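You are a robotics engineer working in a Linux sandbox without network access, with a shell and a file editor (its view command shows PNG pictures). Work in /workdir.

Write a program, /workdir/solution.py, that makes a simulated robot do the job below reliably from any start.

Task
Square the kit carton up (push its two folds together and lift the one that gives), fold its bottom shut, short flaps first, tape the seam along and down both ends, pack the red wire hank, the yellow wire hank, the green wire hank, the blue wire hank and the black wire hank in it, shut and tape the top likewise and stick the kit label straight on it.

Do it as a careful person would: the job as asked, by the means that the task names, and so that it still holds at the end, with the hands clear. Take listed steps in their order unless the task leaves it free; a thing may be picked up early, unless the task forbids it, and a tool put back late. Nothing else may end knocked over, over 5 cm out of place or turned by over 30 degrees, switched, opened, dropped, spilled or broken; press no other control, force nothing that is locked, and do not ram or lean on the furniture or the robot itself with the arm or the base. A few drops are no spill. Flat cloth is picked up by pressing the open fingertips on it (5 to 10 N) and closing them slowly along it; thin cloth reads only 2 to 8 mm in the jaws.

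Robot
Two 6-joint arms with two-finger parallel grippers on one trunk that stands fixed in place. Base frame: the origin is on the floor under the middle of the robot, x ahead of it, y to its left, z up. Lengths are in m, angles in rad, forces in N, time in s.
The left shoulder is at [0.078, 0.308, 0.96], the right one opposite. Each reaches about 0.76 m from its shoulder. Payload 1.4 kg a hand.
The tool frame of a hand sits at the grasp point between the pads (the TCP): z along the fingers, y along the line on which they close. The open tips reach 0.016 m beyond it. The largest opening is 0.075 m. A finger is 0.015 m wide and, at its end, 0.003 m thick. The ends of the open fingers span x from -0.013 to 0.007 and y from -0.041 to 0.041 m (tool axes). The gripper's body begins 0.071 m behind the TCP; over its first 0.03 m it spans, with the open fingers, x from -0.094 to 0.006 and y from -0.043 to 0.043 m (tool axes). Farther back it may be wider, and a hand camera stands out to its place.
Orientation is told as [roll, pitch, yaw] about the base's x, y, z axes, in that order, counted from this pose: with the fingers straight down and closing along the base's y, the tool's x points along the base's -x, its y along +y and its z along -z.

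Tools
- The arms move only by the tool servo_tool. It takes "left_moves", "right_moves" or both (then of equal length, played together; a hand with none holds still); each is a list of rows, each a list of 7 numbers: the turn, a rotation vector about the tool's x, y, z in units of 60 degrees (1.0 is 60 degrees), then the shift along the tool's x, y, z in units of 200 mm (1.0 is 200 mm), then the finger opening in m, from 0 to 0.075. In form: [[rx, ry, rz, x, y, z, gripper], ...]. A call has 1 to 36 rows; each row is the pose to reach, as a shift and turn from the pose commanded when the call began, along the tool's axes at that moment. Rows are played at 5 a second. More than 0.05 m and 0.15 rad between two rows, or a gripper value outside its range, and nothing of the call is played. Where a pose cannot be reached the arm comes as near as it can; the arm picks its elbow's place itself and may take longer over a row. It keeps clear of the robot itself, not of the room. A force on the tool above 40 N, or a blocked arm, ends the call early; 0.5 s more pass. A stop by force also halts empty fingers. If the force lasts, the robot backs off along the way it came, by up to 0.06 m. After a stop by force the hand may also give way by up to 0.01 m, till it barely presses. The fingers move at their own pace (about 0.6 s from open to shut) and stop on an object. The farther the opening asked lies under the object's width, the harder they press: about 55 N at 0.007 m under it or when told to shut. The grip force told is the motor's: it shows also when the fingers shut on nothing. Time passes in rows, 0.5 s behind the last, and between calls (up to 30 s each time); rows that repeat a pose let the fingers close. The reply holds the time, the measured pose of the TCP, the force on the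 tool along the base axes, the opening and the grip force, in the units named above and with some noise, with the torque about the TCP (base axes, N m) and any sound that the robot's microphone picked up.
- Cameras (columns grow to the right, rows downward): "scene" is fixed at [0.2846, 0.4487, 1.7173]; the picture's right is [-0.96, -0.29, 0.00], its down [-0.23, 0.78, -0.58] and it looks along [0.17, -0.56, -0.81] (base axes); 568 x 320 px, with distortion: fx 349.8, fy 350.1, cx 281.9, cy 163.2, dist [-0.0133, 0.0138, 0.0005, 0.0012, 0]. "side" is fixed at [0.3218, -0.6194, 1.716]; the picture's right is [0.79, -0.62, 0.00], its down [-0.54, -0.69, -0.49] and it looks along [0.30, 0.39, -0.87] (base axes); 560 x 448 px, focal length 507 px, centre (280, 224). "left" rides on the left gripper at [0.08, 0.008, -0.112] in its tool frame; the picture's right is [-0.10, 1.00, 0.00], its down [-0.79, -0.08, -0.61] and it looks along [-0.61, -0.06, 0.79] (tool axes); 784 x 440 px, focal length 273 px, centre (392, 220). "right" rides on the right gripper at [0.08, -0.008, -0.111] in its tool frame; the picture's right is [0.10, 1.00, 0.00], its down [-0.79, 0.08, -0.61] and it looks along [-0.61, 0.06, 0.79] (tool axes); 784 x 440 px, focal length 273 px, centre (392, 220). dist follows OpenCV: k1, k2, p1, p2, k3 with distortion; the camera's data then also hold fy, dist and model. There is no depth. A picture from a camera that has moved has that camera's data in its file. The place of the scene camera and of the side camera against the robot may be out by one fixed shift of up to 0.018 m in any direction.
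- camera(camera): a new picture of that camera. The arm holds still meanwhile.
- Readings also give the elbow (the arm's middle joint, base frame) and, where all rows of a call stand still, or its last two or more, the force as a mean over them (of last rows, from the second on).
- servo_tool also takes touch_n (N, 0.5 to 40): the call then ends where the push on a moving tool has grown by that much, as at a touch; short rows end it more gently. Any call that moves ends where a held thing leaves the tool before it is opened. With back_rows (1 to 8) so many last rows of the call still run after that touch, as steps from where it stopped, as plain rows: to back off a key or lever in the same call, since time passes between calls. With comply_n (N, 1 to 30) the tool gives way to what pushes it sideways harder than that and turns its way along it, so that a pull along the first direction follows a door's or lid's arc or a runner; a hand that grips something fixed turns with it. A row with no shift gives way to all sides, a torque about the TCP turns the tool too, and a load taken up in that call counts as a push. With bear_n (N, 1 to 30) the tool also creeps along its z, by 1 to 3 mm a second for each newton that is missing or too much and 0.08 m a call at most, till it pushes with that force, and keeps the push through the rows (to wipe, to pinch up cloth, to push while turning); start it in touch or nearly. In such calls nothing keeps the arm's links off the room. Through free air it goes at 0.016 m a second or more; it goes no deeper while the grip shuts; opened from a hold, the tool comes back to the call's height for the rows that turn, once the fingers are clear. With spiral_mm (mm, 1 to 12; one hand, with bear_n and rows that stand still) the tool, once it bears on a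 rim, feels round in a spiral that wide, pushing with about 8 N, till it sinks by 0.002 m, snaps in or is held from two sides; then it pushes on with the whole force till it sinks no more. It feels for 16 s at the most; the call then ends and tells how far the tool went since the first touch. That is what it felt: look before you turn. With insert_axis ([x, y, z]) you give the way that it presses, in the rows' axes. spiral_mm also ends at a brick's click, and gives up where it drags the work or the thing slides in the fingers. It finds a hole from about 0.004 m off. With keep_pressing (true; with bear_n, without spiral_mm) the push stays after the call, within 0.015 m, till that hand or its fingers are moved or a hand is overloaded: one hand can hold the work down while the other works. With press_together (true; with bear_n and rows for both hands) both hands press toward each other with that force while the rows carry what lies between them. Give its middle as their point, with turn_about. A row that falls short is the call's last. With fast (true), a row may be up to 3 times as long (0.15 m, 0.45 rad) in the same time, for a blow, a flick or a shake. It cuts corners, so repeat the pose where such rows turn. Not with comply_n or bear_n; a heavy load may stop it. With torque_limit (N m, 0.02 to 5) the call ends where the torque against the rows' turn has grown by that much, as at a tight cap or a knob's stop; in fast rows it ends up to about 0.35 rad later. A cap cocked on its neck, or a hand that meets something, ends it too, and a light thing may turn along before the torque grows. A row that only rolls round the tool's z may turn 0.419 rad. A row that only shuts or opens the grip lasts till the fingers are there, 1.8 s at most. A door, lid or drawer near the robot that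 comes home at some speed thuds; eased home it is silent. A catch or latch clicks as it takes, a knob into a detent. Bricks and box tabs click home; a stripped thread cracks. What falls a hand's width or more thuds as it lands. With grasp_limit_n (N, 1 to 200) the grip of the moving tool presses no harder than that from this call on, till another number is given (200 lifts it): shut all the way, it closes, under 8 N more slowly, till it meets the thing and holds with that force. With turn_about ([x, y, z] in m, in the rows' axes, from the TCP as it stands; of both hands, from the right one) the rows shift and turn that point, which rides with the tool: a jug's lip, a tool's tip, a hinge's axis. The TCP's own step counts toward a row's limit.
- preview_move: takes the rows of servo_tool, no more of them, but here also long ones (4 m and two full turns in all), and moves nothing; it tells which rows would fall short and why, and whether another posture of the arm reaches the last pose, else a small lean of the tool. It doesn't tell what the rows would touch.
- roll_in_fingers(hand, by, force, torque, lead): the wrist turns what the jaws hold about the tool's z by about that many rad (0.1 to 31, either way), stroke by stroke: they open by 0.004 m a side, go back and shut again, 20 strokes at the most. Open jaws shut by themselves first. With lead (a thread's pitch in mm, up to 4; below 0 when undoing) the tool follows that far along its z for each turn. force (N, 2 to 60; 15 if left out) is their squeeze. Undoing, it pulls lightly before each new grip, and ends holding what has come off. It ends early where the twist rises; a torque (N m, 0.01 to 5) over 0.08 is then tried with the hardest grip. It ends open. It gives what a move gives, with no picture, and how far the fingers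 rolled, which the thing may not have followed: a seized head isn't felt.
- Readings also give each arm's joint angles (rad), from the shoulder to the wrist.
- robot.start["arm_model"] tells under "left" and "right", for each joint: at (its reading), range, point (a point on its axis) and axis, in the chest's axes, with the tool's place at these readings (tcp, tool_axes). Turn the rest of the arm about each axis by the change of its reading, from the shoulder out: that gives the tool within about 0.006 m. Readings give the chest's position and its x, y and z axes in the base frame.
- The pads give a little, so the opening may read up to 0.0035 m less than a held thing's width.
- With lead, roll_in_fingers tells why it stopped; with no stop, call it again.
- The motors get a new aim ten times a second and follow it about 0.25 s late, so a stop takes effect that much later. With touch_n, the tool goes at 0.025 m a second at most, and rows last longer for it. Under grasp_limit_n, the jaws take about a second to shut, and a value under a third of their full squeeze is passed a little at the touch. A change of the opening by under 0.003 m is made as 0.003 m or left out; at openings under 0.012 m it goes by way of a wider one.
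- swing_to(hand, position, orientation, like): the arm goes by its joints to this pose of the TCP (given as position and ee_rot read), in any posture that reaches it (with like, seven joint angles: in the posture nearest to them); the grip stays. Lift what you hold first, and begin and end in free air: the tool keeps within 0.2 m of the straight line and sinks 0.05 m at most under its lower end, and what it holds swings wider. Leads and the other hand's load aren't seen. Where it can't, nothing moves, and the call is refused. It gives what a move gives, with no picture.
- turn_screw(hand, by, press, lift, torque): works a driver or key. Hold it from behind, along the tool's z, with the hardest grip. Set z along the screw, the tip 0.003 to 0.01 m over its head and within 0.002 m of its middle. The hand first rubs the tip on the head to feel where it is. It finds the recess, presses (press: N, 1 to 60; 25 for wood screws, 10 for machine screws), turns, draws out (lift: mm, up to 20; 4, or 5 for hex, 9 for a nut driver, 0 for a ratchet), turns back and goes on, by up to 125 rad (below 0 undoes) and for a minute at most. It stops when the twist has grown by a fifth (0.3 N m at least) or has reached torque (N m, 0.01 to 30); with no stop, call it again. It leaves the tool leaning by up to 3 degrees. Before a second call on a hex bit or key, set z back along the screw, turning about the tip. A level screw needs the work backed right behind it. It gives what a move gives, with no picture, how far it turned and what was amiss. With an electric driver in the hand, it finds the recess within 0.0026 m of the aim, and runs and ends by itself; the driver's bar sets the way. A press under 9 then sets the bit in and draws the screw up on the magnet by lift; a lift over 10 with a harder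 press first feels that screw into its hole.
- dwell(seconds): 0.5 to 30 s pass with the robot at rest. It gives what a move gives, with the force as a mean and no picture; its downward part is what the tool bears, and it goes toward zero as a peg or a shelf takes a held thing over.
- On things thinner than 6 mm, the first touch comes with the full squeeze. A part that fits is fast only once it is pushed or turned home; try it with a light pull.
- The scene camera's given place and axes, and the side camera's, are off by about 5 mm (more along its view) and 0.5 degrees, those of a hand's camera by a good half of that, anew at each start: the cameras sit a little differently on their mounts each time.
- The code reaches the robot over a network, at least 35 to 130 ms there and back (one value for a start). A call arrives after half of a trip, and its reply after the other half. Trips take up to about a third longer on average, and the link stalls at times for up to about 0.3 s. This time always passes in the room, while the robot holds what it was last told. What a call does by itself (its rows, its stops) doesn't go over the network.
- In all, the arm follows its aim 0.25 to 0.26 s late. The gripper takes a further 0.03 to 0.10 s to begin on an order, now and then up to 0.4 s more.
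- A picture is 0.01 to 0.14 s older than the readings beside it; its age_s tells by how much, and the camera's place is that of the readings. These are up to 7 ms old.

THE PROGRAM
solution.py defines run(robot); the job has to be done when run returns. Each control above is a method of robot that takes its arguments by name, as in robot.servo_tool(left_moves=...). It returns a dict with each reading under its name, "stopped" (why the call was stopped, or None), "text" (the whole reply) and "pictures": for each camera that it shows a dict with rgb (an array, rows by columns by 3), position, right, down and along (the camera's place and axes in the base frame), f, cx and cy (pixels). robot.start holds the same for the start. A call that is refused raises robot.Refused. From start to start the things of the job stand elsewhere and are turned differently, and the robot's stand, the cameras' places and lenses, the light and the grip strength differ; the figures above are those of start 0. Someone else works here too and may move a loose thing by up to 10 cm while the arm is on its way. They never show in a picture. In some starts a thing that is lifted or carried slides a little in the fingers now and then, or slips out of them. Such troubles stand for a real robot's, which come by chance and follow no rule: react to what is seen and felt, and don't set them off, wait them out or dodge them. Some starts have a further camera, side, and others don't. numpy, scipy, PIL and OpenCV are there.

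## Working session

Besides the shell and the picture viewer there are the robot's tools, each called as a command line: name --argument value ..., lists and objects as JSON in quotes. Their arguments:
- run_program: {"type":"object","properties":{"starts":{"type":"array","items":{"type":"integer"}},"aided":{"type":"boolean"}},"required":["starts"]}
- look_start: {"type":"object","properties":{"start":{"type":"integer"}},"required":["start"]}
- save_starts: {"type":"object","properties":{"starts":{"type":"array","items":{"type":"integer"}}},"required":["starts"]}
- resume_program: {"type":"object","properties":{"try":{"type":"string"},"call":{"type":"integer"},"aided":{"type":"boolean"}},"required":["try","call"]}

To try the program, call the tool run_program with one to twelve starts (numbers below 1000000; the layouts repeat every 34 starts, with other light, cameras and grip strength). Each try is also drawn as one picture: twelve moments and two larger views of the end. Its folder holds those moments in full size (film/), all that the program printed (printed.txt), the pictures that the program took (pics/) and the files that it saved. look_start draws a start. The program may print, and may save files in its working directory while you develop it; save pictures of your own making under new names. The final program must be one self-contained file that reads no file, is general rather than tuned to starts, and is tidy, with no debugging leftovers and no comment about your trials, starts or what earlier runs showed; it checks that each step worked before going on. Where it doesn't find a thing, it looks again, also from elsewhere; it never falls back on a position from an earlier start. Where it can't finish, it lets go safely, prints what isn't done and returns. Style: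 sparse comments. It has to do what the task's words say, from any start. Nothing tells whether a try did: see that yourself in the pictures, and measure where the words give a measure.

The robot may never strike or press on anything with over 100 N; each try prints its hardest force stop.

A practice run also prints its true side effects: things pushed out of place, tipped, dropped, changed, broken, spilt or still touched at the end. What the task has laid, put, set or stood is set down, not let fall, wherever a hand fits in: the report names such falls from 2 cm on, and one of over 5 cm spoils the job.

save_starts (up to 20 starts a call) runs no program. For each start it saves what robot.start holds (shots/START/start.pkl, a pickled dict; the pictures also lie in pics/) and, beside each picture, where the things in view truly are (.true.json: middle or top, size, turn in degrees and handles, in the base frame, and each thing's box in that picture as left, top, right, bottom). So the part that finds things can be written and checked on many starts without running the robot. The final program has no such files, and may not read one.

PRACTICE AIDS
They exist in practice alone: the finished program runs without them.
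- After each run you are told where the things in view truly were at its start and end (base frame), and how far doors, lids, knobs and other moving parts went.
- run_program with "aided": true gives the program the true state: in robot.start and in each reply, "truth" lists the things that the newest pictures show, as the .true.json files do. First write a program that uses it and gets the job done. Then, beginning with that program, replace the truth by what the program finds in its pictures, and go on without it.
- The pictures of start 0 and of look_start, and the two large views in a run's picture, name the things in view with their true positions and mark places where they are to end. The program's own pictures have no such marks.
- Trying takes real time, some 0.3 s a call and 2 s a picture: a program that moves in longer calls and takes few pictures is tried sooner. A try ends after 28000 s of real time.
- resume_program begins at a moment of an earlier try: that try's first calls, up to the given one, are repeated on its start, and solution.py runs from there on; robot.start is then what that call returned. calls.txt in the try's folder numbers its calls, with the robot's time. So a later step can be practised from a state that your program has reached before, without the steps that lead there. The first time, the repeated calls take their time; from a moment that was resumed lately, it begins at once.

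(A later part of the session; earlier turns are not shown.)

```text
truly, at the end (base frame, m): kit carton middle [0.403, -0.207, 0.788], turned 163.0 degrees; kit label middle [0.394, -0.18, 0.835], turned -123.0 degrees; kit carton front top flap middle [0.414, -0.173, 0.833], turned to 90.2 degrees (shut 90.0, open 0.0); kit carton right top flap middle [0.359, -0.118, 0.829], turned to 90.5 degrees (shut 90.0, open 0.0); kit carton back top flap middle [0.431, -0.103, 0.834], turned to 87.8 degrees (shut 90.0, open 0.0); kit carton right wall middle [0.325, -0.109, 0.787], turned to 88.7 degrees (shut 90.0, open 0.0); kit carton back wall middle [0.442, -0.069, 0.787], turned to 91.3 degrees (shut 90.0, open 0.0); label feeder middle [0.607, 0.068, 0.777], turned -96.0 degrees
truly, parts that move: kit carton left bottom flap turns from 90 (shut) to 0 (open) degrees: 0 at the start, 0 to 157.9 on the way, 89.7 at the end; kit carton front bottom flap turns from 90 (shut) to 0 (open) degrees: 0 at the start, 0 to 90.5 on the way, 90 at the end; kit carton left wall turns from 90 (shut) to 0 (open) degrees: 2 at the start, 2 to 101 on the way, 88.7 at the end; kit carton back bottom flap turns from 90 (shut) to 0 (open) degrees: 0 at the start, -19.6 to 90.5 on the way, 90 at the end; kit carton left top flap turns from 90 (shut) to 0 (open) degrees: 0 at the start, 0 to 152.4 on the way, 90.2 at the end; kit carton front top flap turns from 90 (shut) to 0 (open) degrees: 0 at the start, -3.8 to 90.4 on the way, 90.2 at the end; kit carton back wall turns from 90 (shut) to 0 (open) degrees: 178 at the start, 45 to 178 on the way, 91.3 at the end; kit carton back top flap turns from 90 (shut) to 0 (open) degrees: 0 at the start, -3 to 90.4 on the way, 87.8 at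 the end
FAILED Failed('the label sits askew')

start 92: the program ran to its end; ended at 927 s after 609 calls; force stops 0; side effects: none; picture: runs/100_start92/film.png
truly, at the start (base frame, m): kit carton middle [0.528, -0.192, 0.742], turned -78.0 degrees; wire hank middle [0.373, -0.063, 0.753], turned 153.0 degrees; kit carton inside top [0.49, -0.2, 0.813], turned -78.0 degrees; wire hank middle [0.681, 0.159, 0.753], turned 41.0 degrees; wire hank middle [0.527, 0.024, 0.753], turned -29.0 degrees; wire hank middle [0.376, 0.074, 0.753], turned -107.0 degrees; wire hank middle [0.489, 0.147, 0.753], turned -59.0 degrees; kit label middle [0.629, 0.005, 0.815], turned -84.0 degrees; kit carton left bottom flap middle [0.446, -0.179, 0.748], turned to 0.0 degrees (shut 90.0, open 0.0); kit carton front bottom flap middle [0.449, -0.209, 0.742], turned to 0.0 degrees (shut 90.0, open 0.0); kit carton left wall middle [0.522, -0.162, 0.748], turned to 2.0 degrees (shut 90.0, open 0.0); kit carton back bottom flap middle [0.479, -0.346, 0.751], turned to 0.0 degrees (shut 90.0, open 0.0); tote middle [0.518, 0.697, 0.782], turned -90.0 degrees; kit carton left top flap middle [0.597, -0.146, 0.748], turned to 0.0 degrees (shut 90.0, open 0.0); kit carton back wall middle [0.558, -0.328, 0.751], turned to 178.0 degrees (shut 90.0, open 0.0); kit carton front top flap middle [0.608, -0.174, 0.742], turned to 0.0 degrees (shut 90.0, open 0.0)
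truly, at the end (base frame, m): kit carton middle [0.435, -0.064, 0.787], turned 8.0 degrees; kit label middle [0.45, -0.173, 0.835], turned -84.0 degrees; kit carton left top flap middle [0.377, -0.146, 0.829], turned to 89.9 degrees (shut 90.0, open 0.0); kit carton back top flap middle [0.444, -0.171, 0.833], turned to 90.2 degrees (shut 90.0, open 0.0); kit carton left wall middle [0.341, -0.15, 0.787], turned to 92.3 degrees (shut 90.0, open 0.0); kit carton back wall middle [0.449, -0.207, 0.787], turned to 87.7 degrees (shut 90.0, open 0.0); kit carton front top flap middle [0.44, -0.099, 0.833], turned to 90.3 degrees (shut 90.0, open 0.0); kit carton right top flap middle [0.508, -0.124, 0.827], turned to 93.0 degrees (shut 90.0, open 0.0); kit carton right wall middle [0.543, -0.121, 0.787], turned to 92.3 degrees (shut 90.0, open 0.0); red tape gun middle [0.541, -0.543, 0.769], turned 11.0 degrees
truly, parts that move: kit carton left bottom flap turns from 90 (shut) to 0 (open) degrees: 0 at the start, 0 to 155.1 on the way, 89.7 at the end; kit carton front bottom flap turns from 90 (shut) to 0 (open) degrees: 0 at the start, -0.1 to 90.4 on the way, 90.1 at the end; kit carton left wall turns from 90 (shut) to 0 (open) degrees: 2 at the start, 2 to 99.5 on the way, 92.3 at the end; kit carton back bottom flap turns from 90 (shut) to 0 (open) degrees: 0 at the start, -21.9 to 90.5 on the way, 90 at the end; kit carton left top flap turns from 90 (shut) to 0 (open) degrees: 0 at the start, 0 to 151.3 on the way, 89.9 at the end; kit carton back wall turns from 90 (shut) to 0 (open) degrees: 178 at the start, 45 to 178 on the way, 87.7 at the end; kit carton front top flap turns from 90 (shut) to 0 (open) degrees: 0 at the start, -1.5 to 90.4 on the way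, 90.3 at the end; kit carton back top flap turns from 90 (shut) to 0 (open) degrees: 0 at the start, -1.5 to 90.4 on the way, 90.2 at the end

start 93: the program ran to its end; ended at 769 s after 504 calls; force stops 0; side effects: none; picture: runs/100_start93/film.png
truly, at the start (base frame, m): kit carton middle [0.438, -0.191, 0.742], turned -7.0 degrees; wire hank middle [0.418, 0.115, 0.753], turned 180.0 degrees; kit carton inside top [0.433, -0.23, 0.813], turned -7.0 degrees; wire hank middle [0.366, 0.201, 0.753], turned -122.0 degrees; wire hank middle [0.463, 0.35, 0.753], turned -90.0 degrees; wire hank middle [0.526, 0.114, 0.753], turned 62.0 degrees; wire hank middle [0.504, 0.256, 0.753], turned 106.0 degrees; kit label middle [0.601, 0.268, 0.815], turned -115.0 degrees; kit carton left top flap middle [0.418, -0.11, 0.748], turned to 0.0 degrees (shut 90.0, open 0.0); kit carton left wall middle [0.408, -0.187, 0.748], turned to 2.0 degrees (shut 90.0, open 0.0); kit carton front top flap middle [0.449, -0.11, 0.742], turned to 0.0 degrees (shut 90.0, open 0.0); kit carton left bottom flap middle [0.398, -0.264, 0.748], turned to 0.0 degrees (shut 90.0, open 0.0); kit carton front bottom flap middle [0.427, -0.272, 0.742], turned to 0.0 degrees (shut 90.0, open 0.0); kit carton back top flap middle [0.587, -0.129, 0.751], turned to 0.0 degrees (shut 90.0, open 0.0); tote middle [0.518, 0.747, 0.782], turned -90.0 degrees; kit carton back wall middle [0.577, -0.209, 0.751], turned to 178.0 degrees (shut 90.0, open 0.0)
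truly, at the end (base frame, m): kit carton middle [0.392, -0.053, 0.787], turned 20.0 degrees; kit label middle [0.407, -0.097, 0.835], turned -70.0 degrees; kit carton left top flap middle [0.354, -0.145, 0.829], turned to 90.0 degrees (shut 90.0, open 0.0); kit carton back top flap middle [0.426, -0.156, 0.833], turned to 90.1 degrees (shut 90.0, open 0.0); kit carton left wall middle [0.32, -0.157, 0.787], turned to 91.9 degrees (shut 90.0, open 0.0); kit carton back wall middle [0.438, -0.189, 0.787], turned to 88.1 degrees (shut 90.0, open 0.0); kit carton front top flap middle [0.405, -0.087, 0.833], turned to 90.3 degrees (shut 90.0, open 0.0); kit carton right top flap middle [0.477, -0.097, 0.827], turned to 92.9 degrees (shut 90.0, open 0.0); red tape gun middle [0.509, -0.453, 0.769], turned -9.0 degrees; kit carton right wall middle [0.511, -0.086, 0.787], turned to 91.9 degrees (shut 90.0, open 0.0); label feeder middle [0.635, 0.252, 0.777], turned -115.0 degrees
truly, parts that move: kit carton left top flap turns from 90 (shut) to 0 (open) degrees: 0 at the start, 0 to 148.6 on the way, 90 at the end; kit carton left wall turns from 90 (shut) to 0 (open) degrees: 2 at the start, 2 to 100.5 on the way, 91.9 at the end; kit carton front top flap turns from 90 (shut) to 0 (open) degrees: 0 at the start, -1.5 to 90.5 on the way, 90.3 at the end; kit carton left bottom flap turns from 90 (shut) to 0 (open) degrees: 0 at the start, 0 to 157.5 on the way, 89.9 at the end; kit carton front bottom flap turns from 90 (shut) to 0 (open) degrees: 0 at the start, -3.7 to 90.4 on the way, 90 at the end; kit carton back top flap turns from 90 (shut) to 0 (open) degrees: 0 at the start, -1.8 to 90.4 on the way, 90.1 at the end; kit carton back wall turns from 90 (shut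) to 0 (open) degrees: 178 at the start, 45 to 178 on the way, 88.1 at the end; kit carton back bottom flap turns from 90 (shut) to 0 (open) degrees: 0 at the start, -23.3 to 90.6 on the way, 90 at the end

start 94: the program ran to its end; ended at 349 s after 275 calls; force stops 0; side effects: none; picture: runs/100_start94/film.png
truly, at the start (base frame, m): kit carton middle [0.434, -0.233, 0.742], turned -80.0 degrees; wire hank middle [0.322, -0.048, 0.753], turned 76.0 degrees; kit carton inside top [0.395, -0.24, 0.813], turned -80.0 degrees; wire hank middle [0.399, 0.068, 0.753], turned 16.0 degrees; wire hank middle [0.277, 0.229, 0.753], turned 109.0 degrees; wire hank middle [0.429, -0.043, 0.753], turned 3.0 degrees; wire hank middle [0.287, 0.115, 0.753], turned 66.0 degrees; kit label middle [0.518, 0.059, 0.815], turned -100.0 degrees; kit carton left bottom flap middle [0.352, -0.217, 0.748], turned to 0.0 degrees (shut 90.0, open 0.0); kit carton front bottom flap middle [0.354, -0.247, 0.742], turned to 0.0 degrees (shut 90.0, open 0.0); kit carton left wall middle [0.428, -0.203, 0.748], turned to 2.0 degrees (shut 90.0, open 0.0); kit carton back bottom flap middle [0.379, -0.385, 0.751], turned to 0.0 degrees (shut 90.0, open 0.0); kit carton left top flap middle [0.504, -0.189, 0.748], turned to 0.0 degrees (shut 90.0, open 0.0); kit carton front top flap middle [0.513, -0.218, 0.742], turned to 0.0 degrees (shut 90.0, open 0.0); kit carton back wall middle [0.459, -0.37, 0.751], turned to 178.0 degrees (shut 90.0, open 0.0); kit carton right bottom flap middle [0.388, -0.414, 0.744], turned to -0.0 degrees (shut 90.0, open 0.0)
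truly, at the end (base frame, m): kit carton middle [0.392, -0.014, 0.856], turned -166.0 degrees; wire hank middle [0.287, 0.023, 0.753], turned 77.0 degrees; kit carton inside top [0.409, -0.083, 0.896], turned -166.0 degrees; wire hank middle [0.381, 0.099, 0.753], turned 17.0 degrees; wire hank middle [0.277, 0.229, 0.753], turned 109.0 degrees; wire hank middle [0.428, 0.179, 0.753], turned -139.0 degrees; wire hank middle [0.287, 0.115, 0.753], turned 66.0 degrees; kit label middle [0.518, 0.059, 0.815], turned -100.0 degrees; kit carton back bottom flap middle [0.432, -0.154, 0.938], turned to -4.4 degrees (shut 90.0, open 0.0); kit carton left bottom flap middle [0.476, -0.069, 0.896], turned to 93.2 degrees (shut 90.0, open 0.0); kit carton front bottom flap middle [0.392, -0.014, 0.938], turned to -0.0 degrees (shut 90.0, open 0.0); kit carton back wall middle [0.431, -0.152, 0.856], turned to 87.7 degrees (shut 90.0, open 0.0); kit carton right bottom flap middle [0.347, -0.097, 0.896], turned to 93.2 degrees (shut 90.0, open 0.0); kit carton left wall middle [0.511, -0.059, 0.856], turned to 92.3 degrees (shut 90.0, open 0.0); kit carton right wall middle [0.313, -0.107, 0.856], turned to 92.3 degrees (shut 90.0, open 0.0); kit carton back top flap middle [0.431, -0.151, 0.775], turned to 1.1 degrees (shut 90.0, open 0.0)
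truly, parts that move: kit carton left bottom flap turns from 90 (shut) to 0 (open) degrees: 0 at the start, 0 to 158 on the way, 93.2 at the end; kit carton front bottom flap turns from 90 (shut) to 0 (open) degrees: 0 at the start, 0 to 0.1 on the way, -0 at the end; kit carton left wall turns from 90 (shut) to 0 (open) degrees: 2 at the start, 2 to 100.2 on the way, 92.3 at the end; kit carton back bottom flap turns from 90 (shut) to 0 (open) degrees: 0 at the start, -24 to 1.3 on the way, -4.4 at the end; kit carton left top flap turns from 90 (shut) to 0 (open) degrees: 0 at the start, 0 to 0 on the way, 0 at the end; kit carton front top flap turns from 90 (shut) to 0 (open) degrees: 0 at the start, 0 to 0.4 on the way, 0.4 at the end; kit carton back wall turns from 90 (shut) to 0 (open) degrees: 178 at the start, 45 to 178 on the way, 87.7 at the end; kit carton right bottom flap turns from 90 (shut) to 0 (open) degrees: -0 at the start, -0 to 158.4 on the way, 93.2 at the end
FAILED Failed('the box cannot be set in its place')

start 95: the program ran to its end; ended at 893 s after 591 calls; force stops 0; side effects: none; picture: runs/100_start95/film.png
truly, at the start (base frame, m): kit carton middle [0.427, -0.151, 0.742], turned -98.0 degrees; wire hank middle [0.283, 0.162, 0.753], turned -6.0 degrees; kit carton inside top [0.388, -0.146, 0.813], turned -98.0 degrees; wire hank middle [0.281, 0.082, 0.753], turned 90.0 degrees; wire hank middle [0.328, 0.267, 0.753], turned -38.0 degrees; wire hank middle [0.409, 0.054, 0.753], turned 150.0 degrees; wire hank middle [0.296, 0.005, 0.753], turned 37.0 degrees; kit label middle [0.544, 0.09, 0.815], turned -86.0 degrees; kit carton left bottom flap middle [0.354, -0.111, 0.748], turned to 0.0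 degrees (shut 90.0, open 0.0); kit carton front bottom flap middle [0.346, -0.14, 0.742], turned to 0.0 degrees (shut 90.0, open 0.0); kit carton back bottom flap middle [0.328, -0.279, 0.751], turned to 0.0 degrees (shut 90.0, open 0.0); kit carton left wall middle [0.431, -0.121, 0.748], turned to 2.0 degrees (shut 90.0, open 0.0); kit carton right bottom flap middle [0.328, -0.309, 0.744], turned to -0.0 degrees (shut 90.0, open 0.0); kit carton back wall middle [0.408, -0.289, 0.751], turned to 178.0 degrees (shut 90.0, open 0.0); kit carton right wall middle [0.404, -0.32, 0.744], turned to 2.0 degrees (shut 90.0, open 0.0); kit carton left top flap middle [0.508, -0.131, 0.748], turned to 0.0 degrees (shut 90.0, open 0.0)
truly, at the end (base frame, m): kit carton middle [0.406, -0.029, 0.787], turned 17.0 degrees; kit label middle [0.43, -0.134, 0.835], turned -73.0 degrees; kit carton left top flap middle [0.361, -0.12, 0.829], turned to 89.9 degrees (shut 90.0, open 0.0); kit carton back top flap middle [0.431, -0.134, 0.833], turned to 90.2 degrees (shut 90.0, open 0.0); kit carton left wall middle [0.327, -0.129, 0.787], turned to 92.5 degrees (shut 90.0, open 0.0); kit carton back wall middle [0.442, -0.169, 0.787], turned to 87.5 degrees (shut 90.0, open 0.0); kit carton front top flap middle [0.417, -0.064, 0.833], turned to 90.2 degrees (shut 90.0, open 0.0); kit carton right top flap middle [0.487, -0.078, 0.828], turned to 92.5 degrees (shut 90.0, open 0.0); kit carton right wall middle [0.521, -0.069, 0.787], turned to 92.5 degrees (shut 90.0, open 0.0); label feeder middle [0.582, 0.093, 0.777], turned -86.0 degrees; red tape gun middle [0.507, -0.586, 0.769], turned 0.0 degrees; tote middle [0.418, 0.647, 0.782], turned -90.0 degrees
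truly, parts that move: kit carton left bottom flap turns from 90 (shut) to 0 (open) degrees: 0 at the start, 0 to 157.8 on the way, 89.7 at the end; kit carton front bottom flap turns from 90 (shut) to 0 (open) degrees: 0 at the start, 0 to 90.4 on the way, 90 at the end; kit carton back bottom flap turns from 90 (shut) to 0 (open) degrees: 0 at the start, -19.4 to 90.5 on the way, 90 at the end; kit carton left wall turns from 90 (shut) to 0 (open) degrees: 2 at the start, 2 to 100.3 on the way, 92.5 at the end; kit carton right bottom flap turns from 90 (shut) to 0 (open) degrees: -0 at the start, -0 to 155.7 on the way, 89.8 at the end; kit carton back wall turns from 90 (shut) to 0 (open) degrees: 178 at the start, 45 to 178 on the way, 87.5 at the end; kit carton right wall turns from 90 (shut) to 0 (open) degrees: 2 at the start, 2 to 135 on the way, 92.5 at the end; kit carton left top flap turns from 90 (shut) to 0 (open) degrees: 0 at the start, 0 to 150.5 on the way, 89.9 at the end

start 96: the program ran to its end; ended at 813 s after 527 calls; force stops 0; side effects: none; picture: runs/100_start96/film.png
truly, at the start (base frame, m): kit carton middle [0.452, -0.165, 0.742], turned -100.0 degrees; wire hank middle [0.396, 0.034, 0.753], turned -73.0 degrees; kit carton inside top [0.413, -0.158, 0.813], turned -100.0 degrees; wire hank middle [0.308, 0.103, 0.753], turned 168.0 degrees; wire hank middle [0.415, 0.281, 0.753], turned 32.0 degrees; wire hank middle [0.479, -0.003, 0.753], turned -167.0 degrees; wire hank middle [0.496, 0.16, 0.753], turned 167.0 degrees; kit label middle [0.585, 0.103, 0.815], turned -98.0 degrees; kit carton front bottom flap middle [0.371, -0.151, 0.742], turned to 0.0 degrees (shut 90.0, open 0.0); kit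 carton left bottom flap middle [0.381, -0.122, 0.748], turned to 0.0 degrees (shut 90.0, open 0.0); kit carton back bottom flap middle [0.347, -0.289, 0.751], turned to 0.0 degrees (shut 90.0, open 0.0); kit carton left wall middle [0.457, -0.136, 0.748], turned to 2.0 degrees (shut 90.0, open 0.0); kit carton back wall middle [0.427, -0.303, 0.751], turned to 178.0 degrees (shut 90.0, open 0.0); kit carton left top flap middle [0.533, -0.149, 0.748], turned to 0.0 degrees (shut 90.0, open 0.0); kit carton front top flap middle [0.532, -0.179, 0.742], turned to 0.0 degrees (shut 90.0, open 0.0); kit carton back top flap middle [0.507, -0.317, 0.751], turned to 0.0 degrees (shut 90.0, open 0.0)
truly, at the end (base frame, m): kit carton middle [0.449, -0.079, 0.787], turned 6.0 degrees; kit label middle [0.459, -0.18, 0.835], turned -83.0 degrees; kit carton left top flap middle [0.388, -0.16, 0.829], turned to 90.6 degrees (shut 90.0, open 0.0); kit carton back top flap middle [0.455, -0.187, 0.833], turned to 90.2 degrees (shut 90.0, open 0.0); kit carton left wall middle [0.353, -0.162, 0.787], turned to 92.6 degrees (shut 90.0, open 0.0); kit carton back wall middle [0.459, -0.223, 0.787], turned to 87.4 degrees (shut 90.0, open 0.0); kit carton front top flap middle [0.453, -0.115, 0.833], turned to 90.4 degrees (shut 90.0, open 0.0); kit carton right top flap middle [0.52, -0.142, 0.827], turned to 92.9 degrees (shut 90.0, open 0.0); kit carton right wall middle [0.555, -0.14, 0.787], turned to 92.6 degrees (shut 90.0, open 0.0); red tape gun middle [0.535, -0.547, 0.769], turned 13.0 degrees; label feeder middle [0.622, 0.098, 0.777], turned -98.0 degrees
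truly, parts that move: kit carton front bottom flap turns from 90 (shut) to 0 (open) degrees: 0 at the start, -0.4 to 90.5 on the way, 90 at the end; kit carton left bottom flap turns from 90 (shut) to 0 (open) degrees: 0 at the start, 0 to 155.2 on the way, 89.7 at the end; kit carton back bottom flap turns from 90 (shut) to 0 (open) degrees: 0 at the start, -20.7 to 90.5 on the way, 90 at the end; kit carton left wall turns from 90 (shut) to 0 (open) degrees: 2 at the start, 2 to 95.5 on the way, 92.6 at the end; kit carton back wall turns from 90 (shut) to 0 (open) degrees: 178 at the start, 45 to 178 on the way, 87.4 at the end; kit carton left top flap turns from 90 (shut) to 0 (open) degrees: 0 at the start, 0 to 153.2 on the way, 90.6 at the end; kit carton front top flap turns from 90 (shut) to 0 (open) degrees: 0 at the start, -1.2 to 90.4 on the way, 90.4 at the end; kit carton back top flap turns from 90 (shut) to 0 (open) degrees: 0 at the start, -2 to 90.4 on the way, 90.2 at the end

start 97: the program ran to its end; ended at 811 s after 536 calls; force stops 0; side effects: none; picture: runs/100_start97/film.png
truly, at the start (base frame, m): wire hank middle [0.388, -0.008, 0.753], turned 84.0 degrees; kit carton inside top [0.466, -0.177, 0.813], turned -101.0 degrees; wire hank middle [0.462, 0.191, 0.753], turned 87.0 degrees; wire hank middle [0.381, 0.11, 0.753], turned -95.0 degrees; wire hank middle [0.511, -0.003, 0.753], turned -176.0 degrees; wire hank middle [0.647, -0.008, 0.753], turned 158.0 degrees; kit label middle [0.598, 0.154, 0.815], turned -77.0 degrees; kit carton left bottom flap middle [0.434, -0.14, 0.748], turned to 0.0 degrees (shut 90.0, open 0.0); kit carton front bottom flap middle [0.425, -0.169, 0.742], turned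 to 0.0 degrees (shut 90.0, open 0.0); kit carton back bottom flap middle [0.398, -0.306, 0.751], turned to 0.0 degrees (shut 90.0, open 0.0); kit carton right bottom flap middle [0.397, -0.337, 0.744], turned to -0.0 degrees (shut 90.0, open 0.0); kit carton left wall middle [0.51, -0.154, 0.748], turned to 2.0 degrees (shut 90.0, open 0.0); kit carton back wall middle [0.478, -0.321, 0.751], turned to 178.0 degrees (shut 90.0, open 0.0); kit carton right wall middle [0.473, -0.351, 0.744], turned to 2.0 degrees (shut 90.0, open 0.0); label feeder middle [0.635, 0.163, 0.777], turned -77.0 degrees; kit carton left top flap middle [0.586, -0.169, 0.748], turned to 0.0 degrees (shut 90.0, open 0.0)
truly, at the end (base frame, m): kit carton middle [0.446, -0.078, 0.787], turned 10.0 degrees; kit label middle [0.456, -0.181, 0.835], turned -81.0 degrees; kit carton left top flap middle [0.39, -0.163, 0.828], turned to 92.2 degrees (shut 90.0, open 0.0); kit carton back top flap middle [0.458, -0.186, 0.833], turned to 90.3 degrees (shut 90.0, open 0.0); kit carton left wall middle [0.355, -0.168, 0.787], turned to 92.5 degrees (shut 90.0, open 0.0); kit carton back wall middle [0.465, -0.221, 0.787], turned to 87.5 degrees (shut 90.0, open 0.0); kit carton front top flap middle [0.452, -0.113, 0.833], turned to 90.4 degrees (shut 90.0, open 0.0); kit carton right top flap middle [0.52, -0.136, 0.827], turned to 93.1 degrees (shut 90.0, open 0.0); kit carton right wall middle [0.555, -0.132, 0.787], turned to 92.5 degrees (shut 90.0, open 0.0); red tape gun middle [0.481, -0.529, 0.769], turned 9.0 degrees; label feeder middle [0.635, 0.163, 0.777], turned -77.0 degrees
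truly, parts that move: kit carton left bottom flap turns from 90 (shut) to 0 (open) degrees: 0 at the start, 0 to 157.7 on the way, 90 at the end; kit carton front bottom flap turns from 90 (shut) to 0 (open) degrees: 0 at the start, -1.2 to 90.4 on the way, 90 at the end; kit carton back bottom flap turns from 90 (shut) to 0 (open) degrees: 0 at the start, -22.8 to 90.6 on the way, 90 at the end; kit carton right bottom flap turns from 90 (shut) to 0 (open) degrees: -0 at the start, -0 to 157.9 on the way, 89.7 at the end; kit carton left wall turns from 90 (shut) to 0 (open) degrees: 2 at the start, 2 to 102.2 on the way, 92.5 at the end; kit carton back wall turns from 90 (shut) to 0 (open) degrees: 178 at the start, 45 to 178 on the way, 87.5 at the end; kit carton right wall turns from 90 (shut) to 0 (open) degrees: 2 at the start, 2 to 135 on the way, 92.5 at the end; kit carton left top flap turns from 90 (shut) to 0 (open) degrees: 0 at the start, 0 to 155.9 on the way, 92.2 at the end

start 98: the program ran to its end; ended at 757 s after 491 calls; force stops 0; side effects: none; picture: runs/100_start98/film.png
truly, at the start (base frame, m): kit carton middle [0.42, -0.078, 0.742], turned -59.0 degrees; wire hank middle [0.267, 0.066, 0.753], turned -16.0 degrees; kit carton inside top [0.386, -0.098, 0.813], turned -59.0 degrees; wire hank middle [0.383, 0.238, 0.753], turned -114.0 degrees; wire hank middle [0.495, 0.249, 0.753], turned 168.0 degrees; wire hank middle [0.348, 0.146, 0.753], turned 165.0 degrees; wire hank middle [0.279, 0.309, 0.753], turned -165.0 degrees; kit label middle [0.549, 0.108, 0.815], turned -91.0 degrees; kit carton left bottom flap middle [0.338, -0.092, 0.748], turned to 0.0 degrees (shut 90.0, open 0.0); kit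 carton front bottom flap middle [0.35, -0.119, 0.742], turned to 0.0 degrees (shut 90.0, open 0.0); kit carton left wall middle [0.404, -0.052, 0.748], turned to 2.0 degrees (shut 90.0, open 0.0); kit carton left top flap middle [0.471, -0.013, 0.748], turned to 0.0 degrees (shut 90.0, open 0.0); kit carton front top flap middle [0.49, -0.037, 0.742], turned to 0.0 degrees (shut 90.0, open 0.0); label feeder middle [0.587, 0.108, 0.777], turned -91.0 degrees; kit carton back bottom flap middle [0.421, -0.24, 0.751], turned to 0.0 degrees (shut 90.0, open 0.0); kit carton back wall middle [0.491, -0.198, 0.751], turned to 178.0 degrees (shut 90.0, open 0.0)
truly, at the end (base frame, m): kit carton middle [0.441, -0.058, 0.787], turned 1.0 degrees; kit label middle [0.443, -0.164, 0.835], turned -90.0 degrees; kit carton left top flap middle [0.375, -0.132, 0.829], turned to 89.9 degrees (shut 90.0, open 0.0); kit carton back top flap middle [0.441, -0.166, 0.833], turned to 90.2 degrees (shut 90.0, open 0.0); kit carton left wall middle [0.34, -0.132, 0.787], turned to 90.8 degrees (shut 90.0, open 0.0); kit carton back wall middle [0.442, -0.202, 0.787], turned to 89.2 degrees (shut 90.0, open 0.0); kit carton front top flap middle [0.442, -0.094, 0.833], turned to 90.0 degrees (shut 90.0, open 0.0); kit carton right top flap middle [0.508, -0.128, 0.827], turned to 93.7 degrees (shut 90.0, open 0.0); kit carton right wall middle [0.543, -0.128, 0.787], turned to 90.8 degrees (shut 90.0, open 0.0); red tape gun middle [0.439, -0.553, 0.769], turned 23.0 degrees; label feeder middle [0.587, 0.108, 0.777], turned -91.0 degrees
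truly, parts that move: kit carton left bottom flap turns from 90 (shut) to 0 (open) degrees: 0 at the start, 0 to 154.8 on the way, 89.7 at the end; kit carton front bottom flap turns from 90 (shut) to 0 (open) degrees: 0 at the start, -1.5 to 90.4 on the way, 90 at the end; kit carton left wall turns from 90 (shut) to 0 (open) degrees: 2 at the start, 2 to 100.2 on the way, 90.8 at the end; kit carton left top flap turns from 90 (shut) to 0 (open) degrees: 0 at the start, 0 to 150.9 on the way, 89.9 at the end; kit carton front top flap turns from 90 (shut) to 0 (open) degrees: 0 at the start, -1.5 to 90.6 on the way, 90 at the end; kit carton back bottom flap turns from 90 (shut) to 0 (open) degrees: 0 at the start, -23.4 to 90.5 on the way, 90 at the end; kit carton back wall turns from 90 (shut) to 0 (open) degrees: 178 at the start, 45 to 178 on the way, 89.2 at the end; kit carton back top flap turns from 90 (shut) to 0 (open) degrees: 0 at the start, -2.2 to 90.5 on the way, 90.2 at the end

start 99: the program ran to its end; ended at 554 s after 388 calls; force stops 0; side effects: kit carton front top is still touched; picture: runs/100_start99/film.png
truly, at the start (base frame, m): kit carton middle [0.489, -0.113, 0.742], turned -115.0 degrees; wire hank middle [0.304, -0.03, 0.753], turned 96.0 degrees; kit carton inside top [0.453, -0.096, 0.813], turned -115.0 degrees; wire hank middle [0.327, 0.143, 0.753], turned -138.0 degrees; wire hank middle [0.357, 0.327, 0.753], turned 82.0 degrees; wire hank middle [0.443, 0.117, 0.753], turned -5.0 degrees; wire hank middle [0.492, 0.266, 0.753], turned 84.0 degrees; kit label middle [0.536, 0.094, 0.815], turned -94.0 degrees; kit carton front bottom flap middle [0.416, -0.078, 0.742], turned to 0.0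 degrees (shut 90.0, open 0.0); kit carton back bottom flap middle [0.356, -0.205, 0.751], turned to 0.0 degrees (shut 90.0, open 0.0); kit carton left bottom flap middle [0.432, -0.053, 0.748], turned to 0.0 degrees (shut 90.0, open 0.0); tote middle [0.418, 0.697, 0.782], turned -90.0 degrees; kit carton back wall middle [0.43, -0.239, 0.751], turned to 178.0 degrees (shut 90.0, open 0.0); kit carton left wall middle [0.502, -0.085, 0.748], turned to 2.0 degrees (shut 90.0, open 0.0); kit carton left top flap middle [0.572, -0.118, 0.748], turned to 0.0 degrees (shut 90.0, open 0.0); kit carton front top flap middle [0.563, -0.147, 0.742], turned to 0.0 degrees (shut 90.0, open 0.0)
truly, at the end (base frame, m): kit carton middle [0.525, -0.118, 0.787], turned -58.0 degrees; wire hank middle [0.481, -0.095, 0.76], turned 39.0 degrees; kit carton inside top [0.464, -0.157, 0.748], turned -58.0 degrees; wire hank middle [0.431, -0.149, 0.76], turned -73.0 degrees; wire hank middle [0.512, -0.154, 0.76], turned -132.0 degrees; wire hank middle [0.493, 0.047, 0.753], turned -22.0 degrees; wire hank middle [0.492, 0.266, 0.753], turned 84.0 degrees; kit label middle [0.536, 0.094, 0.815], turned -94.0 degrees; label feeder middle [0.574, 0.092, 0.777], turned -94.0 degrees; kit carton left top flap middle [0.41, -0.069, 0.865], turned to 0.2 degrees (shut 90.0, open 0.0); kit carton left wall middle [0.409, -0.069, 0.788], turned to 90.9 degrees (shut 90.0, open 0.0); kit carton front top flap middle [0.527, -0.117, 0.868], turned to -1.6 degrees (shut 90.0, open 0.0); kit carton left bottom flap middle [0.428, -0.1, 0.746], turned to 89.9 degrees (shut 90.0, open 0.0); kit carton front bottom flap middle [0.495, -0.137, 0.742], turned to 90.3 degrees (shut 90.0, open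 0.0); kit carton back top flap middle [0.404, -0.192, 0.87], turned to 0.7 degrees (shut 90.0, open 0.0); kit carton back bottom flap middle [0.432, -0.174, 0.743], turned to 90.0 degrees (shut 90.0, open 0.0)
truly, parts that move: kit carton front bottom flap turns from 90 (shut) to 0 (open) degrees: 0 at the start, -2.9 to 90.5 on the way, 90.3 at the end; kit carton back bottom flap turns from 90 (shut) to 0 (open) degrees: 0 at the start, -22.8 to 90.6 on the way, 90 at the end; kit carton left bottom flap turns from 90 (shut) to 0 (open) degrees: 0 at the start, 0 to 157.8 on the way, 89.9 at the end; kit carton back wall turns from 90 (shut) to 0 (open) degrees: 178 at the start, 45 to 178 on the way, 89.1 at the end; kit carton left wall turns from 90 (shut) to 0 (open) degrees: 2 at the start, 2 to 98.1 on the way, 90.9 at the end; kit carton left top flap turns from 90 (shut) to 0 (open) degrees: 0 at the start, 0 to 0.2 on the way, 0.2 at the end; kit carton front top flap turns from 90 (shut) to 0 (open) degrees: 0 at the start, -2.3 to 2 on the way, -1.6 at the end; kit carton back top flap turns from 90 (shut) to 0 (open) degrees: 0 at the start, -1.5 to 3.7 on the way, 0.7 at the end
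FAILED Failed('the blue hank cannot be gripped')
```

```bash
cd /workdir; python dev/sum.py 100 2>&1 | tail -n 120 | cut -c1-260
```

```text
100_start88: {survey .758} G187 [.   .04] L165 [.09 .03] [1x s976 m0]@18 clear_hanks@59 square_up [3x s198 m3]@100 stand_up [3x s126 m6]@121 fold_short [2x s149 m4]@141 fold_long [4x s130 m8]@177 seal G58 [.02 .14] {cover 1.0} [1x s189 m2]@229 tip_over [2x s10

100_start89: {survey .758} G210 [.   .06] L122 [.09 .04] [1x s897 m0]@18 clear_hanks@18 square_up STOP#46:squeeze_open:379 [3x s175 m1]@62 stand_up [3x s138 m14]@83 fold_short [2x s155 m8]@102 fold_long [4x s129 m7]@138 seal G32 [.   .24] G31 [.   .22] G28 [.0

100_start90: {survey .717} G201 [.   .05] L88 [.1  .02] [1x s839 m0]@18 clear_hanks@48 square_up [3x s154 m4]@90 stand_up [3x s127 m5]@111 fold_short [2x s153 m2]@130 fold_long [4x s110 m4]@164 seal G52 [.   .16] {cover 1.0} [1x s163 m3]@215 tip_over [2x s105 

100_start91: {survey .778} G164 [.   .03] L150 [.08 .05] [1x s889 m0]@18 clear_hanks REACH#77:park:278(the arm would meet the other arm) REFUSED#78 REFUSED#79 REACH#80:park:280(the arm would meet the other arm) REFUSED#81 !#82:park:281 REACH#83:park:282(the ar

100_start92: {survey .766} G144 [.   .03] L150 [.07 .02] [1x s923 m1]@18 clear_hanks@59 square_up [5x s158 m4]@113 stand_up [3x s121 m5]@135 fold_short [2x s126 m5]@155 fold_long [4x s96 m25]@191 seal G44 [.   .14] {cover 1.0} [1x s193 m4]@244 tip_over [2x s10

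100_start93: {survey .761} G282 [.   .04] L138 [.1  .08] [1x s995 m1]@18 clear_hanks@18 square_up [5x s184 m4]@74 stand_up [3x s128 m5]@96 fold_short [2x s137 m5]@116 fold_long [4x s110 m10]@152 seal G41 [.   .07] {cover 1.0} [1x s158 m5]@204 tip_over [2x s125

100_start94: {survey .704} G154 [.   .05] L250 [.08 .03] [1x s1050 m0]@18 clear_hanks@62 square_up [5x s173 m1]@116 stand_up [3x s131 m9]@137 fold_short [2x s189 m5]@156 fold_long {kin.Failed: the box cannot be set in its place} [14x s181 m3] t 348 

100_start95: {survey .755} G158 [.   .03] L196 [.08 .03] [1x s1125 m0]@18 clear_hanks@33 square_up [3x s221 m1]@75 stand_up [3x s178 m14]@96 fold_short [2x s198 m4]@116 fold_long [4x s158 m8]@151 seal G66 [.   .14] G61 [.   .17] {cover 1.0} [1x s193 m4]@226 ti

100_start96: {survey .742} G191 [.   .04] L160 [.1  .07] [1x s1007 m1]@18 clear_hanks@53 square_up [3x s206 m5]@95 stand_up [3x s134 m10]@116 fold_short [2x s162 m12]@135 fold_long [4x s150 m12]@170 seal G72 [.01 .2 ] {cover 1.0} [1x s171 m2]@226 tip_over [2x 

100_start97: {survey .718} G246 [.   .05] L97 [.08 .02] [1x s885 m1]@18 clear_hanks@69 square_up STOP#97:squeeze_open:379 [3x s152 m4]@112 stand_up [3x s114 m11]@134 fold_short [2x s129 m5]@153 fold_long [4x s86 m7]@188 seal G68 [.02 .14] {cover 1.0} [1x s120 

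100_start98: {survey .721} G138 [.   .02] L207 [.09 .03] [1x s1149 m0]@18 clear_hanks@18 square_up [3x s158 m6]@59 stand_up [3x s136 m15]@81 fold_short [2x s139 m6]@100 fold_long [4x s102 m11]@135 seal G33 [.08 .13] {cover 1.0} [1x s179 m7]@189 tip_over [2x s1

100_start99: {survey .849} G188 [.   .02] L183 [.07 .03] [1x s1010 m1]@18 clear_hanks@35 square_up STOP#64:squeeze_open:379 [3x s172 m1]@78 stand_up [3x s142 m11]@99 fold_short [2x s167 m5]@118 fold_long [4x s122 m11]@154 seal G41 [.02 .13] {cover 1.0} [1x s18
```

```bash
cd /workdir; wc src/*.py; ls runs | tail -n 20
```

```text
  1067   7055  57308 src/job.py
   163    728   5110 src/kin.py
   193   1097   8965 src/motion.py
   630   3875  31568 src/see.py
  2053  12755 102951 total
099_start80
099_start81
099_start82
099_start83
099_start84
099_start85
099_start86
099_start87
100_start88
100_start89
100_start90
100_start91
100_start92
100_start93
100_start94
100_start95
100_start96
100_start97
100_start98
100_start99
```

```bash
cd /workdir; python dev/sum.py 100 2>&1 | grep -E "start(91|92|95|99|89)" 
```

```text
100_start89: {survey .758} G210 [.   .06] L122 [.09 .04] [1x s897 m0]@18 clear_hanks@18 square_up STOP#46:squeeze_open:379 [3x s175 m1]@62 stand_up [3x s138 m14]@83 fold_short [2x s155 m8]@102 fold_long [4x s129 m7]@138 seal G32 [.   .24] G31 [.   .22] G28 [.01 .32] {cover 1.0} [1x s173 m1]@233 tip_over [2x s115 m7]@248 set_upright [2x s95 m9]@265 pack [5x s88 m10]@362 fold_short [2x s92 m8]@382 fold_long [4x s78 m8]@417 seal G40 [.04 .2 ] G34 [.04 .24] {cover 1.0} [1x s157 m1]@475 stick_label L50 [.07 .04] {left (1, 0) 25.0} L49 [.06 .05] L87 [.08 .  ] L77 [.08 .  ] {skew 1.925} [4x s138 m13]@526@527 t 805 
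100_start91: {survey .778} G164 [.   .03] L150 [.08 .05] [1x s889 m0]@18 clear_hanks REACH#77:park:278(the arm would meet the other arm) REFUSED#78 REFUSED#79 REACH#80:park:280(the arm would meet the other arm) REFUSED#81 !#82:park:281 REACH#83:park:282(the arm would meet the other arm) REFUSED#84@85 square_up STOP#114:squeeze_open:379 [3x s151 m3]@129 stand_up [3x s150 m10]@151 fold_short [2x s123 m7]@171 fold_long [4x s109 m13]@206 seal G42 [.01 .11] {cover 1.0} G39 [.01 .12] {cover 1.0} G35 [.01 .11] {cover 1.0} G42 [.01 .13] {cover 1.0} [7x s136 m6]@435 tip_over [2x s100 m8]@451 set_upright [2x s103 m9]@468 pack STOP#564:fly:111 [6x s66 m18]@597 fold_short [2x s77 m9]@618 fold_long [4x s78 m35]@653 seal G37 [.02 .12] {cover 1.0} G37 [.   .13] {cover 1.0} [3x s133 m5]@760 stick_label L38 [.06 .01] {right (-1, 0) 15.0} REACH#771:fly:111(the arm would meet the other arm) REACH#773:take_label:966(the arm would meet the other arm) L41 [.08 .02] REACH#779:take_label:976(the arm would meet the other arm) L2 [.85 .15] L42 [.05 .01] {right (-1, 0) 15.0} REACH#812:fly:111(the arm would meet the other arm) L41 [.15 .04] L0 [1. .] L0 [.96 .01] L2 [.85 .12] L76 [.09 .01] L77 [.09 .04] {skew 16.098} {kin.Failed: the label sits askew} [9x s150 m15] t 1285 
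100_start92: {survey .766} G144 [.   .03] L150 [.07 .02] [1x s923 m1]@18 clear_hanks@59 square_up [5x s158 m4]@113 stand_up [3x s121 m5]@135 fold_short [2x s126 m5]@155 fold_long [4x s96 m25]@191 seal G44 [.   .14] {cover 1.0} [1x s193 m4]@244 tip_over [2x s109 m12]@260 set_upright [2x s99 m13]@276 pack REACH#314:put_in:885(the arm can't take that pose from this p) [5x s97 m6]@384 fold_short [2x s122 m8]@404 fold_long [4x s68 m19]@440 seal G42 [.03 .16] {cover .947} G42 [.02 .12] {cover 1.0} [3x s171 m4]@556 stick_label L48 [.06 .02] {right (-1, 0) 35.0} L45 [.07 .06] L75 [.09 .  ] L71 [.09 .  ] {skew 1.868} [4x s134 m13]@608@609 t 927 
100_start95: {survey .755} G158 [.   .03] L196 [.08 .03] [1x s1125 m0]@18 clear_hanks@33 square_up [3x s221 m1]@75 stand_up [3x s178 m14]@96 fold_short [2x s198 m4]@116 fold_long [4x s158 m8]@151 seal G66 [.   .14] G61 [.   .17] {cover 1.0} [1x s193 m4]@226 tip_over [2x s123 m14]@241 set_upright [2x s143 m12]@258 pack [5x s120 m14]@363 fold_short [2x s125 m6]@383 fold_long [4x s134 m18]@418 seal G40 [.01 .13] REACH#464:put_gun_back:677(the arm can't take that pose from this p) {cover 1.0} G57 [.   .13] REACH#516:roll:697(the arm would meet the robot's body) {cover 1.0} [3x s136 m5]@536 stick_label L62 [.06 .03] {right (-1, -15) 15.0} REACH#547:fly:111(the arm would meet the other arm) L41 [.13 .07] L78 [.08 .  ] L90 [.08 .  ] {skew .024} [4x s181 m12]@590@591 t 892 
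100_start99: {survey .849} G188 [.   .02] L183 [.07 .03] [1x s1010 m1]@18 clear_hanks@35 square_up STOP#64:squeeze_open:379 [3x s172 m1]@78 stand_up [3x s142 m11]@99 fold_short [2x s167 m5]@118 fold_long [4x s122 m11]@154 seal G41 [.02 .13] {cover 1.0} [1x s187 m5]@206 tip_over [2x s118 m8]@221 set_upright [2x s149 m13]@237 pack STOP#311:take_hank:251 {kin.Failed: the blue hank cannot be gripped} [3x s119 m8] t 553 
```

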